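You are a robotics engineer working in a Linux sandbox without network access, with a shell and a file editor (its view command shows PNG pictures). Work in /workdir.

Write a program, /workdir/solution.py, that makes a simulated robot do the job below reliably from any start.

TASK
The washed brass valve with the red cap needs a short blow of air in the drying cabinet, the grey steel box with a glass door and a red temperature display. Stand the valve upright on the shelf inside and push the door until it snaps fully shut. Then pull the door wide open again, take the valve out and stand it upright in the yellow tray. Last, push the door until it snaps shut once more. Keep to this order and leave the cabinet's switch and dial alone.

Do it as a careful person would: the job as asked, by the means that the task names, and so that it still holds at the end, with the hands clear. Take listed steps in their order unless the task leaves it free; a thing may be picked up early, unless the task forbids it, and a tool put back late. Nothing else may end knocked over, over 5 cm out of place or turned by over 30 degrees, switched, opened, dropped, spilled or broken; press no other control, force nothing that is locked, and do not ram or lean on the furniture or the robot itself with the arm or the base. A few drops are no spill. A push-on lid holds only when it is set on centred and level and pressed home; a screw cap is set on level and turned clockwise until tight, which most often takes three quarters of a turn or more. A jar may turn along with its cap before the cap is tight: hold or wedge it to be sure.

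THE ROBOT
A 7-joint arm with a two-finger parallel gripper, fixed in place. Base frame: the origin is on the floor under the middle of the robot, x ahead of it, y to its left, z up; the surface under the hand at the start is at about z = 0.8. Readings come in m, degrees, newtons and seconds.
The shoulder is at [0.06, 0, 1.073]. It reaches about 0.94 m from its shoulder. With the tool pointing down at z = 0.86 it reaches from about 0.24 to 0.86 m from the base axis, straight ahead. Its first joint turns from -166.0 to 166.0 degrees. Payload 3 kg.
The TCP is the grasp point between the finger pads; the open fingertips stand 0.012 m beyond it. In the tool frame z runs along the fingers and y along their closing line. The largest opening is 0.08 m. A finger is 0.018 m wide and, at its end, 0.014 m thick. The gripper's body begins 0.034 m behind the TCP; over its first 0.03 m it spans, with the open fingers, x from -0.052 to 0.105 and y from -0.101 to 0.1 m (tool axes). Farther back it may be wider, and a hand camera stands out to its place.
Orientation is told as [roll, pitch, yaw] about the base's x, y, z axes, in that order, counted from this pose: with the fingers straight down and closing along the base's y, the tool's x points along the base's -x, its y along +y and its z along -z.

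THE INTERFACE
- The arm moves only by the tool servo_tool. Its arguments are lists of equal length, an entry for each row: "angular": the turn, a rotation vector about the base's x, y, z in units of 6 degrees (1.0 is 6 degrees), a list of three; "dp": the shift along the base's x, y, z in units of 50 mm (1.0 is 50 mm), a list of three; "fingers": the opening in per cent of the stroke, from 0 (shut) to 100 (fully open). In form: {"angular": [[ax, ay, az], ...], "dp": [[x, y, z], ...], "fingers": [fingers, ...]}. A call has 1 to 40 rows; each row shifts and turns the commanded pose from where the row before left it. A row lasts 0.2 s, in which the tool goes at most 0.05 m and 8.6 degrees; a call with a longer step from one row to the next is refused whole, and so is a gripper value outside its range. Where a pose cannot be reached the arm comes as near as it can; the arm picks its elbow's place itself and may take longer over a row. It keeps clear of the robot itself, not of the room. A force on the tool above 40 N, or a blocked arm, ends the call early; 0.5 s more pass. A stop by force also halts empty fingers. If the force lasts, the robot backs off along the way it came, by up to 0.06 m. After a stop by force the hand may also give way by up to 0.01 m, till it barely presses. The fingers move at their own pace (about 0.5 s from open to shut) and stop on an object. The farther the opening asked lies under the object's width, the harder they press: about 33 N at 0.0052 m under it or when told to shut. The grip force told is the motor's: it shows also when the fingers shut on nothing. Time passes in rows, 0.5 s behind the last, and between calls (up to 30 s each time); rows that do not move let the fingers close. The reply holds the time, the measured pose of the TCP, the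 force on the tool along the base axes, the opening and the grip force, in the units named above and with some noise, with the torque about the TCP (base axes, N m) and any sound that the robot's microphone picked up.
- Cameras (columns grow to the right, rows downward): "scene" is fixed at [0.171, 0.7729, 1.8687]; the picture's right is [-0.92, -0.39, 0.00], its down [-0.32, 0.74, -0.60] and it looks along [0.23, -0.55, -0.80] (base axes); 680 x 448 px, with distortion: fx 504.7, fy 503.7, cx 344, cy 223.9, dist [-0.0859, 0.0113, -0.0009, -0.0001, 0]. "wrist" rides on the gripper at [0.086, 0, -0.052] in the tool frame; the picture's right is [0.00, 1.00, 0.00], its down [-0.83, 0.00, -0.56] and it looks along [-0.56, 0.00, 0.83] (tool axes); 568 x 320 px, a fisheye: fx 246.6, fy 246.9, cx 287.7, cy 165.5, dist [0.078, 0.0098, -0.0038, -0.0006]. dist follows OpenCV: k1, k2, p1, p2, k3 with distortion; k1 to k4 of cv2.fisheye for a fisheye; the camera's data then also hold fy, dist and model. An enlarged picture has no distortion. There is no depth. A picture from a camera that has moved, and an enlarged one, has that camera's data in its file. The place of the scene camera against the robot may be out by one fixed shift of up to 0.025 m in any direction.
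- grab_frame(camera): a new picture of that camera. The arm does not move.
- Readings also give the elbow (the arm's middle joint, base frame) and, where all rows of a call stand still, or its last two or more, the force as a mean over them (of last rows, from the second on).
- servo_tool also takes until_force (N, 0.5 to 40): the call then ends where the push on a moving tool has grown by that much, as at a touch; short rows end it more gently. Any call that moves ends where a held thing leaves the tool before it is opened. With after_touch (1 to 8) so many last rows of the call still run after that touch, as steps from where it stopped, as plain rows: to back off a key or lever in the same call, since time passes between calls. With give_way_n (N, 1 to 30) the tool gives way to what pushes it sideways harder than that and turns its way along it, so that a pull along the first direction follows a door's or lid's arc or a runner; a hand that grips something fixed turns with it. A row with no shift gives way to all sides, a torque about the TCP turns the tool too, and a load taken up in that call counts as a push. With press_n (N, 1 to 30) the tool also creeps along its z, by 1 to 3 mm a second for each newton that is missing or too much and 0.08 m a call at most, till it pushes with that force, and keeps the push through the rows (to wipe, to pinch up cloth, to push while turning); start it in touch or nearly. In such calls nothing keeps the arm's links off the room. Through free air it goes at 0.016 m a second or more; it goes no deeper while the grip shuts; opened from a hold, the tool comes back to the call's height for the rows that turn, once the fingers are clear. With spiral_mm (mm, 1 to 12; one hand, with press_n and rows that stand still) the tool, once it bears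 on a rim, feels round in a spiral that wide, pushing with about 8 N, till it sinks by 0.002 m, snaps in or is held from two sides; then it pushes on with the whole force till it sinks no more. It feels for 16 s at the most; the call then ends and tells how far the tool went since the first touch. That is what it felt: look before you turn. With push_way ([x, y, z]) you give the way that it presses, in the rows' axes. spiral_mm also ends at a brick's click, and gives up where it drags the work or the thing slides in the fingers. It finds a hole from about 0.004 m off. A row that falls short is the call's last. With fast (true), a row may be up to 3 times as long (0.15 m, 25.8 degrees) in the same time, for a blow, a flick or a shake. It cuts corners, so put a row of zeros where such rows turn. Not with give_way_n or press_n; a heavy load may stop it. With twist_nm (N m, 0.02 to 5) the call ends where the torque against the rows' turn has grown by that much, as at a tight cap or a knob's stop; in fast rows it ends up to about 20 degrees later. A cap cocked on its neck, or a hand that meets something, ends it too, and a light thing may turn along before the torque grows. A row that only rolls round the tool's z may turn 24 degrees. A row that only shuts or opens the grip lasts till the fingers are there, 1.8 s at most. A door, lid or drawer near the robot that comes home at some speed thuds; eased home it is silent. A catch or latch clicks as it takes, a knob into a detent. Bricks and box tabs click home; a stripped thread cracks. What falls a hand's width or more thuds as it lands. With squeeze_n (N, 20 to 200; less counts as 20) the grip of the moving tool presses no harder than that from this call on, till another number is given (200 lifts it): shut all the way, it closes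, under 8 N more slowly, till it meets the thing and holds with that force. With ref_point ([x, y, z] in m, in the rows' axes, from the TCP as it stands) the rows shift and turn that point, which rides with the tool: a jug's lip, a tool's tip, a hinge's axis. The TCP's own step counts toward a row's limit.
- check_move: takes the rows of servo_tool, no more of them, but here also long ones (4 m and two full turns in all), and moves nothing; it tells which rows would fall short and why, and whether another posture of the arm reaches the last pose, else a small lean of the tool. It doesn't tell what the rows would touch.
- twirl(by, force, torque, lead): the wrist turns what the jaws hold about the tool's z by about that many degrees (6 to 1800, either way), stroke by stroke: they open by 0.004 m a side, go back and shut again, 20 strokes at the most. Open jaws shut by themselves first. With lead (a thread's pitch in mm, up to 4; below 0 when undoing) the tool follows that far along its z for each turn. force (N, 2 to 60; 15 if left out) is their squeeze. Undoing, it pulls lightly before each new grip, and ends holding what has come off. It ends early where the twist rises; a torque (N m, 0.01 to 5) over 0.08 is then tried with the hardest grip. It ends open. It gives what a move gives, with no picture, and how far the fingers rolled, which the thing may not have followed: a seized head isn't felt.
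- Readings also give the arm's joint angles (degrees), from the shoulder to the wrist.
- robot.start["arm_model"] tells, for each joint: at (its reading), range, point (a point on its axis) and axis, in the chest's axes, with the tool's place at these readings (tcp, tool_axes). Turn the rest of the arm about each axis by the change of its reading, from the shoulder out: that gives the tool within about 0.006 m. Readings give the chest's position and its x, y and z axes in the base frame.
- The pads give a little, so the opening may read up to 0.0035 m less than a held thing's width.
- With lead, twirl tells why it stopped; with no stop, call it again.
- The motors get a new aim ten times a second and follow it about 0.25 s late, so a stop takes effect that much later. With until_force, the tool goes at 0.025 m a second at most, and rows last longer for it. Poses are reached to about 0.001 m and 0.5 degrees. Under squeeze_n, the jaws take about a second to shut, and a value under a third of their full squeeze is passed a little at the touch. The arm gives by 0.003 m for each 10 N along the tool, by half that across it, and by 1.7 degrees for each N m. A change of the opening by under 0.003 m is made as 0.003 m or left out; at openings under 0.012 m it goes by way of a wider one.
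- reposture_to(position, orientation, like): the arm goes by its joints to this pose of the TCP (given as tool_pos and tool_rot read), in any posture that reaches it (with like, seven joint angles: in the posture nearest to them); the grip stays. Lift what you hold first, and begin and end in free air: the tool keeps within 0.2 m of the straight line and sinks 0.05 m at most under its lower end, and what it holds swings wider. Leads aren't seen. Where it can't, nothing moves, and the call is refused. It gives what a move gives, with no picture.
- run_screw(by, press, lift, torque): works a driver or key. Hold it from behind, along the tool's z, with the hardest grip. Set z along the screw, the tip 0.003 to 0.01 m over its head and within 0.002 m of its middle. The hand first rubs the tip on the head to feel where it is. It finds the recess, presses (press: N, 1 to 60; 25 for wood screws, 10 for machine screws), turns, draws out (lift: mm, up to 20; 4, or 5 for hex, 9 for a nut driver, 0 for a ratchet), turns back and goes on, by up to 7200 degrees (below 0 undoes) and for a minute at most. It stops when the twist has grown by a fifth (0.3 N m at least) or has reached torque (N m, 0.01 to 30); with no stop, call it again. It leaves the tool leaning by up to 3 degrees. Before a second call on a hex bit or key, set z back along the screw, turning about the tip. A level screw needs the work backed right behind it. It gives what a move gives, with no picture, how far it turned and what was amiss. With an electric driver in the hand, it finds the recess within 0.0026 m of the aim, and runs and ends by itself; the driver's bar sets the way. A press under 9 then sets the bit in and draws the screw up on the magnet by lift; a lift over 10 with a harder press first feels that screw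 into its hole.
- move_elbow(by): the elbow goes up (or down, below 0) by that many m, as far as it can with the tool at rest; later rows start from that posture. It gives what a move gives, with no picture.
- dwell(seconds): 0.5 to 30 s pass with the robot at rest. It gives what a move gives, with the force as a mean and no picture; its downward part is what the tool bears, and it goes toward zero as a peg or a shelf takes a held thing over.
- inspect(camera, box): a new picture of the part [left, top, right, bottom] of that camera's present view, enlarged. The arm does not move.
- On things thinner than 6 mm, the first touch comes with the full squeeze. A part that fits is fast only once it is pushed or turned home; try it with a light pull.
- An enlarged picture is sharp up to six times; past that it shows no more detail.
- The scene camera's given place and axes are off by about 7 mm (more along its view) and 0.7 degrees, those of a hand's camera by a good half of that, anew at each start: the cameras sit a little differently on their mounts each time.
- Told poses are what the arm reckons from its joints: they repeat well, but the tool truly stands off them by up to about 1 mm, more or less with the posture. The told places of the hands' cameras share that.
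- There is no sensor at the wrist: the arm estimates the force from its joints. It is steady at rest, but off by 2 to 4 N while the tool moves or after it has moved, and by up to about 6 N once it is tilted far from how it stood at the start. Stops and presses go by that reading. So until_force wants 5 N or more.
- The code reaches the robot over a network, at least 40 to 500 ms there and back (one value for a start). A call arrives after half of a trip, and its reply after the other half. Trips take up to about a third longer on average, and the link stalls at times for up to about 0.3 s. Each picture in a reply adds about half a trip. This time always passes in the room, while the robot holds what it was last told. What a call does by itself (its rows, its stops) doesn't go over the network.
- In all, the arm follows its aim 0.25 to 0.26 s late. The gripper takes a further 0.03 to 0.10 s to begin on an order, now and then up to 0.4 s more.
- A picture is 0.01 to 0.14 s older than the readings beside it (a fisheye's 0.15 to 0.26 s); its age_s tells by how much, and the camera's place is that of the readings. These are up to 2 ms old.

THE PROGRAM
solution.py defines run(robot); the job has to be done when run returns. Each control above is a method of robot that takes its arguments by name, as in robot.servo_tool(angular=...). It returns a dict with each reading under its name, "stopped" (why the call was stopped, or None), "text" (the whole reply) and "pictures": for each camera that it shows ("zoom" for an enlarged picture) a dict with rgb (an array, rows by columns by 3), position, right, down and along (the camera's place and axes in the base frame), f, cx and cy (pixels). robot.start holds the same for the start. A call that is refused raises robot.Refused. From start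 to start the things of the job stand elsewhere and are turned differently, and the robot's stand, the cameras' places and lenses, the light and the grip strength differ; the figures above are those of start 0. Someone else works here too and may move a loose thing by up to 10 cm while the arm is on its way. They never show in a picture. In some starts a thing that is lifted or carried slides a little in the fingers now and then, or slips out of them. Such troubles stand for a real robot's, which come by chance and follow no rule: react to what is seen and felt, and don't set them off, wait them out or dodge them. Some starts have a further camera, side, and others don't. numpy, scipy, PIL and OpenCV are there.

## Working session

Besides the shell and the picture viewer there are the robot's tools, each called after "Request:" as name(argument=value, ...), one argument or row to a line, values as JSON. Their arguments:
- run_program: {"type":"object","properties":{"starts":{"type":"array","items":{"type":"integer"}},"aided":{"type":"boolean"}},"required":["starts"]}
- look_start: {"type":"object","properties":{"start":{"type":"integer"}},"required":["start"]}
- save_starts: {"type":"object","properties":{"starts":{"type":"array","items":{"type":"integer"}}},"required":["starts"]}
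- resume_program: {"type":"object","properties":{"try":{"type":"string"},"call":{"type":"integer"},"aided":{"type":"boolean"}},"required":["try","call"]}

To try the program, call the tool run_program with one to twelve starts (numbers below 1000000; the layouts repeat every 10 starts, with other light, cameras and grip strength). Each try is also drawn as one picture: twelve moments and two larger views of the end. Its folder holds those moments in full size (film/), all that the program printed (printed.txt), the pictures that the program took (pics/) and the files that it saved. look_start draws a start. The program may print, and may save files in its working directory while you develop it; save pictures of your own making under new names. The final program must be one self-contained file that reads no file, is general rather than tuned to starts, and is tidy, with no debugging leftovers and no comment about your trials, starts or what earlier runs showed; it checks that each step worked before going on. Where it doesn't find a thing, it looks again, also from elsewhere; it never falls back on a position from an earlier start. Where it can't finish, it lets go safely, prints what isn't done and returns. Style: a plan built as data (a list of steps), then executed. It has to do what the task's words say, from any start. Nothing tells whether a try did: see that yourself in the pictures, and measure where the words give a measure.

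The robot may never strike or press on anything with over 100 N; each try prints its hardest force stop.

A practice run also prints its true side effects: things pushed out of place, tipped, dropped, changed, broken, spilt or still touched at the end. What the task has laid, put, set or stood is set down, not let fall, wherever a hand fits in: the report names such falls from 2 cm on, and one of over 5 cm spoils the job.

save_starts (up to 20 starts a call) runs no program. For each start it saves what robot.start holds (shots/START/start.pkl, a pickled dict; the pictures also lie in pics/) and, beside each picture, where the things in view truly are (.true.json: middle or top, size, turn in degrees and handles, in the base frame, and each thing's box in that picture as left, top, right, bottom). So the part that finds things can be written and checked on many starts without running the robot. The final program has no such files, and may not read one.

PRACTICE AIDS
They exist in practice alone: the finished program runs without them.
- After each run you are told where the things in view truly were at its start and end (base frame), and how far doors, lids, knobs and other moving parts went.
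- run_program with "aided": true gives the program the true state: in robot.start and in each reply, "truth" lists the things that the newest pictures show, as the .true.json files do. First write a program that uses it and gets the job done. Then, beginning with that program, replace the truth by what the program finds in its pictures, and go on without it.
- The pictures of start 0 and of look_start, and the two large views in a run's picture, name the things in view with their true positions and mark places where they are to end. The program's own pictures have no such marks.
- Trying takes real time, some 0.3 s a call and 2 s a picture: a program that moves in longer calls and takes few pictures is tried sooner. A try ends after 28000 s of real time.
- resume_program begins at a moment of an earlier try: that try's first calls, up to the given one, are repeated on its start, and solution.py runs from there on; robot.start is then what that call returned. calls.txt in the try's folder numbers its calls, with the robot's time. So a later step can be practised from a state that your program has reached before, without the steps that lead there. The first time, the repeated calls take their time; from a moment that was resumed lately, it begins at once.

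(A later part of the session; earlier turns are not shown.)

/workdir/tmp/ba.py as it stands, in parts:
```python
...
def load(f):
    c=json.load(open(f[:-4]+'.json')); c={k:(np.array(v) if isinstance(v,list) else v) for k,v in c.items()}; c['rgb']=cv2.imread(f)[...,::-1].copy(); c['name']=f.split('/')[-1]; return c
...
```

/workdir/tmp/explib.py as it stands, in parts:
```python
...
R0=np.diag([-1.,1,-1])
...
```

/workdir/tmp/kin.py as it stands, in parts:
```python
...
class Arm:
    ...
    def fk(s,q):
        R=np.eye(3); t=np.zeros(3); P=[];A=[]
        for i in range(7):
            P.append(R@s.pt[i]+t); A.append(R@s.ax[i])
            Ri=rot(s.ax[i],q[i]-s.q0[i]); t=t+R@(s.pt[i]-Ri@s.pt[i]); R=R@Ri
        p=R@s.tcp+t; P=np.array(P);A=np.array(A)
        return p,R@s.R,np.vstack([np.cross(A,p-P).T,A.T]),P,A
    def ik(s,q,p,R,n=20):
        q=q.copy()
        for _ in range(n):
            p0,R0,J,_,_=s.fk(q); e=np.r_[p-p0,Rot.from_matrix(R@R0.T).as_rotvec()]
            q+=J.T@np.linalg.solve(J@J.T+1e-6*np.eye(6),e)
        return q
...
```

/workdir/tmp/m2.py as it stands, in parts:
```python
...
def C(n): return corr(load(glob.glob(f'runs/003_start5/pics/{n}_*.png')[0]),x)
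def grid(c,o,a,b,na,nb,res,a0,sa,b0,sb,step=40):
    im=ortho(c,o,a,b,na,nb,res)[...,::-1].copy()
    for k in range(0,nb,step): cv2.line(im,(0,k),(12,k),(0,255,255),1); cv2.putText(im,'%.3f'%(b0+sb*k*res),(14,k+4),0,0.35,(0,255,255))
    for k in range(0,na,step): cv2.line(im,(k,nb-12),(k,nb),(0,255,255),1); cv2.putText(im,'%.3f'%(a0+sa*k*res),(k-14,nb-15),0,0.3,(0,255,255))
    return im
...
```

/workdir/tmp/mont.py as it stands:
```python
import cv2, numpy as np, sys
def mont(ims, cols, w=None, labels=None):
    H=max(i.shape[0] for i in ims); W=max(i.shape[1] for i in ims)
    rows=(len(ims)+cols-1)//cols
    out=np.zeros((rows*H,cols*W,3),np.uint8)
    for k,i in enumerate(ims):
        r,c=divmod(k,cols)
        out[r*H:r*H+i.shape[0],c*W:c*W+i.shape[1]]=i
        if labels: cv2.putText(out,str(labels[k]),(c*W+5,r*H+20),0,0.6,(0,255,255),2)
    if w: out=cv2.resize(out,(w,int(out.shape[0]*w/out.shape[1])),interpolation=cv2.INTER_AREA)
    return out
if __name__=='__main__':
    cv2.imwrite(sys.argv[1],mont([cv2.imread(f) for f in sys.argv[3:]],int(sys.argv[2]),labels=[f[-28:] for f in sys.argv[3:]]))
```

View /workdir/tmp/a.png

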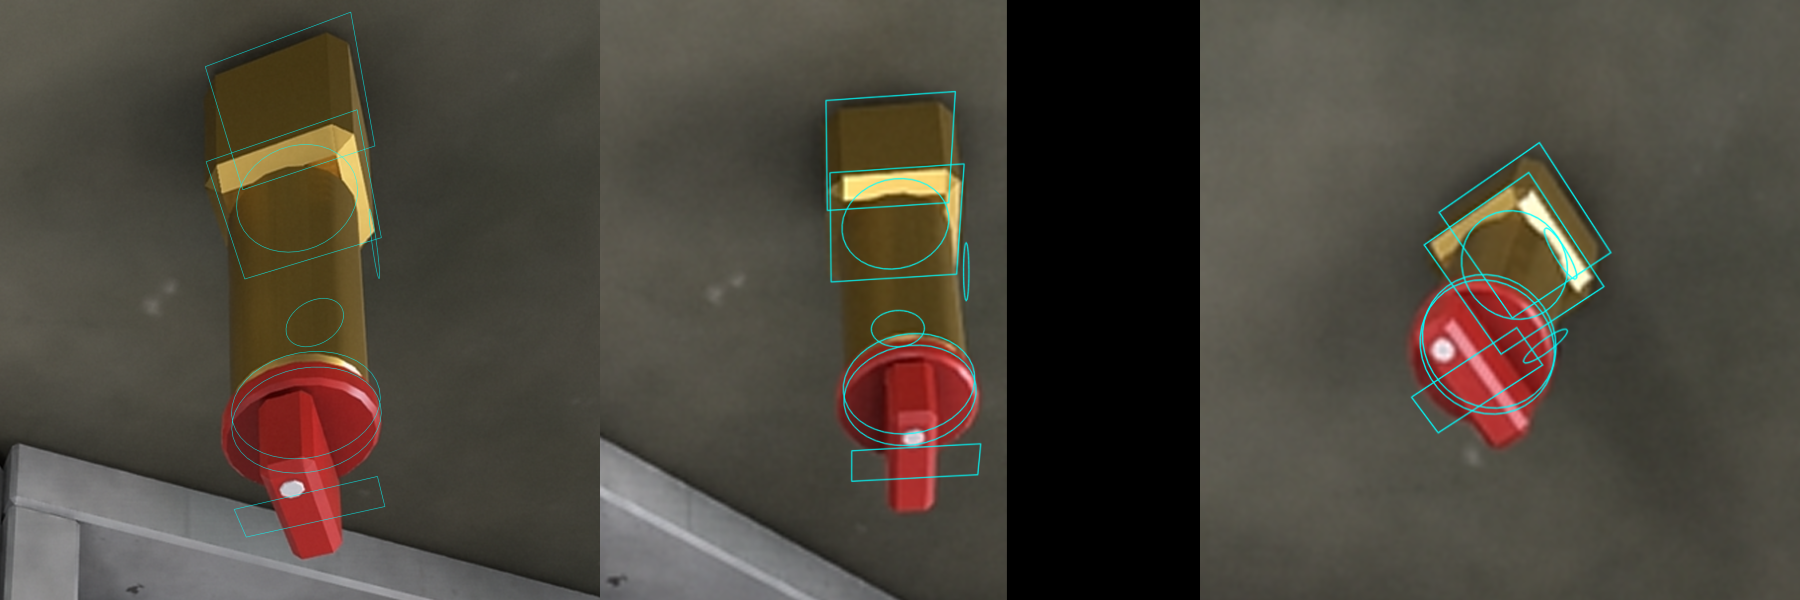

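```bash
cd /workdir && cat > tmp/k2.py <<'E'
import sys,re; sys.path.insert(0,'tmp')
from kin import *
from explib import R0
np.set_printoptions(precision=1,suppress=True,linewidth=150)
a=Arm(pickle.load(open('shots/5/start.pkl','rb')))
Q=[np.degrees(a.q0)]
for l in open('runs/003_start5/printed.txt'):
    if l.startswith('go'): Q.append(np.array(eval(re.findall(r'\[[^\]]*\]',l)[3])))
for q0,q1 in zip(Q,Q[1:]):
    q=np.radians(q0); p0,Ra,*_=a.fk(q); p1,Rb,*_=a.fk(np.radians(q1)); w=Rot.from_matrix(Rb@Ra.T).as_rotvec()
    for t in np.linspace(0,1,60): q=a.ik(q,p0+t*(p1-p0),Rot.from_rotvec(w*t).as_matrix()@Ra,2)
    print(q1,np.degrees(q)-q1)
E
python3 tmp/k2.py
python3 - <<'E'
import json,glob,numpy as np
seen={}
for s in range(20):
    th={}
    for f in glob.glob(f'shots/{s}/pics/*.true.json'):
        for t in json.load(open(f))['things']: th[(t['name'],tuple(t.get('centre',t.get('top'))))]=t
    names={k[0]:v for k,v in th.items()}
    d=names['dryer door']; pv=np.array(d['pivot'][:2]); h=np.array(d['centre'][:2])-pv
    yaw=np.round((np.degrees(np.arctan2(h[1],h[0]))-172.2)/45)*45; c,sn=np.cos(np.radians(yaw)),np.sin(np.radians(yaw)); R=np.array([[c,-sn],[sn,c]])
    for k,t in th.items():
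        if k[0] in('dryer door','setting cap','dryer heat dial','fan switch','drying shelf'): continue
        key=(s%10,k[0],k[1])
        if key in seen: continue
        seen[key]=1
        print(s,k[0],np.round((np.array(k[1][:2])-pv)@R,3),k[1][2],t.get('size'),t.get('yaw',0)-yaw)
E
```

```text
[ 31.5 -36.9  -3.2 119.2  -1.8  97.6  28.7] [ 0. -0. -0. -0. -0.  0.  0.]
[ 33.6 -33.3  -4.2 117.2  -3.5  93.3  20.4] [ 0.2 -0.  -0.2 -0.  -0.1  0.   0.1]
[ 29.3 -74.4 -30.8 154.3 -20.9  73.7 -21.6] [-0.1  0.1  0.1  0.   0.1 -0.  -0.1]
[ 49.3 -89.8 -51.4 173.6 -68.9  60.2  28.2] [-27.8  21.3  25.1   4.8  41.  -27.7 -26.4]
[ 49.9 -90.2 -51.5 173.5 -69.3  60.8  28.6] [-0.4  0.5  0.2  0.1  0.4 -0.6 -0.2]
[ 88.1  -5.9 -47.9  74.9   2.5 123.7  25.5] [ 7.3 -1.  -6.   0.  -1.  -0.   1.1]
[ 94.6   5.6 -20.2  80.8  10.4  92.9  97. ] [ 5.3  0.2 -5.8 -0.   0.6  0.1 -0.4]
[101.4  12.  -13.1 100.6 -22.4  78.3 116.9] [ 2.9  0.1 -3.1  0.   0.6 -0.2 -0.4]
[ 99.9  -7.9 -12.1 126.9 -30.4  61.   98.2] [ 1.2 -0.  -1.2 -0.  -0.2  0.1  0.1]
[100.   -2.8 -19.2  81.3   4.  102.9  77.2] [-0.2  0.   0.2 -0.   0.   0.  -0. ]
[ 92.5 -28.6 -38.5  88.2 -18.9 113.8  49.8] [-4.   1.4  1.8  0.2  1.7 -0.7 -1.7]
[ 87.  -57.6 -38.2 118.7 -11.9  67.8  61.1] [-0.2  0.1  0.   0.   0.2 -0.  -0.1]
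[107.6 -72.1 -39.2 116.8 -34.2  76.1 -12.5] [ 0. -0.  0. -0. -0.  0.  0.]
[107.6 -72.1 -39.2 116.8 -34.1  76.1 -12.3] [-0.  0. -0.  0.  0. -0. -0.]
0 relief valve [-0.207 -0.2  ] 0.845 [0.034, 0.034, 0.09] 320.0
0 stripped parts tray [-0.093 -0.735] 0.804 [0.444, 0.204] 293.0
1 relief valve [-0.177 -0.228] 0.845 [0.034, 0.034, 0.09] -86.0
1 stripped parts tray [-0.103 -0.611] 0.804 [0.444, 0.204] -90.0
1 used valve ball [-0.153 -0.431] 0.826 [0.054, 0.054, 0.044] 90.0
2 relief valve [-0.206 -0.204] 0.845 [0.034, 0.034, 0.09] 173.0
2 stripped parts tray [-0.13  -0.747] 0.804 [0.444, 0.204] 465.0
3 relief valve [-0.234 -0.25 ] 0.845 [0.034, 0.034, 0.09] -35.0
3 stripped parts tray [-0.156 -0.665] 0.804 [0.444, 0.204] 93.0
3 shaft key [-0.133 -0.525] 0.812 [0.09, 0.016, 0.016] 93.0
3 shaft key [-0.093 -0.522] 0.812 [0.09, 0.016, 0.016] 93.0
3 valve disc [-0.186 -0.667] 0.812 [0.054, 0.054, 0.016] -87.0
4 relief valve [-0.165 -0.19 ] 0.845 [0.034, 0.034, 0.09] -122.0
4 stripped parts tray [-0.161 -0.743] 0.804 [0.444, 0.204] 84.0
5 relief valve [-0.116 -0.329] 0.845 [0.034, 0.034, 0.09] 132.0
5 stripped parts tray [-0.088 -0.838] 0.804 [0.444, 0.204] -55.0
6 relief valve [-0.211 -0.292] 0.845 [0.034, 0.034, 0.09] 339.0
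6 stripped parts tray [-0.135 -0.793] 0.804 [0.444, 0.204] 452.0
7 relief valve [-0.168 -0.052] 0.845 [0.034, 0.034, 0.09] 444.0
7 stripped parts tray [-0.116 -0.675] 0.804 [0.444, 0.204] 456.0
8 relief valve [-0.12  -0.267] 0.845 [0.034, 0.034, 0.09] 417.0
8 stripped parts tray [-0.086 -0.833] 0.804 [0.444, 0.204] 259.0
9 relief valve [-0.212 -0.134] 0.845 [0.034, 0.034, 0.09] -135.0
9 stripped parts tray [-0.089 -0.742] 0.804 [0.444, 0.204] -111.0
9 bath start button [0.017 0.21 ] 0.86 None 0.0
10 shop rag [-0.139  0.264] 0.801 None 315.0
10 bath start button [0.018 0.21 ] 0.86 None 315.0
15 used rack piston [-0.151 -0.662] 0.837 [0.06, 0.06, 0.066] 125.0
15 used rack piston [-0.108 -0.723] 0.837 [0.06, 0.06, 0.066] 125.0
```

```bash
cd /workdir && cat > tmp/m4.py <<'E'
import sys; sys.path.insert(0,'tmp')
from m2 import *
def L(s,n): return load(f'shots/{s}/pics/000_{n}.png')
ims=[grid(L(5,'scene'),[0.4,0.45,0.74],[0,-1,0],[-1,0,0],600,600,0.0015,0.45,-1,0.4,-1,50),
     grid(L(0,'scene'),[0.4,0.45,0.74],[0,-1,0],[-1,0,0],600,600,0.0015,0.45,-1,0.4,-1,50),
     grid(L(5,'scene'),[0.3,0.16,2.0],[-1,0,0],[0,0,-1],600,600,0.0022,0.3,-1,2.0,-1,50),
     grid(L(5,'scene'),[1.1,0.5,0.8],[0,-1,0],[-1,0,0],600,600,0.002,0.5,-1,1.1,-1,50),
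     grid(L(5,'side'),[1.1,0.5,0.8],[0,-1,0],[-1,0,0],600,600,0.002,0.5,-1,1.1,-1,50),
     grid(C('023'),[1.1,0.5,1.16],[0,-1,0],[-1,0,0],600,600,0.002,0.5,-1,1.1,-1,50)]
cv2.imwrite('tmp/a.png',mont(ims,3))
E
python3 tmp/m4.py
```

```text
(no output)
```

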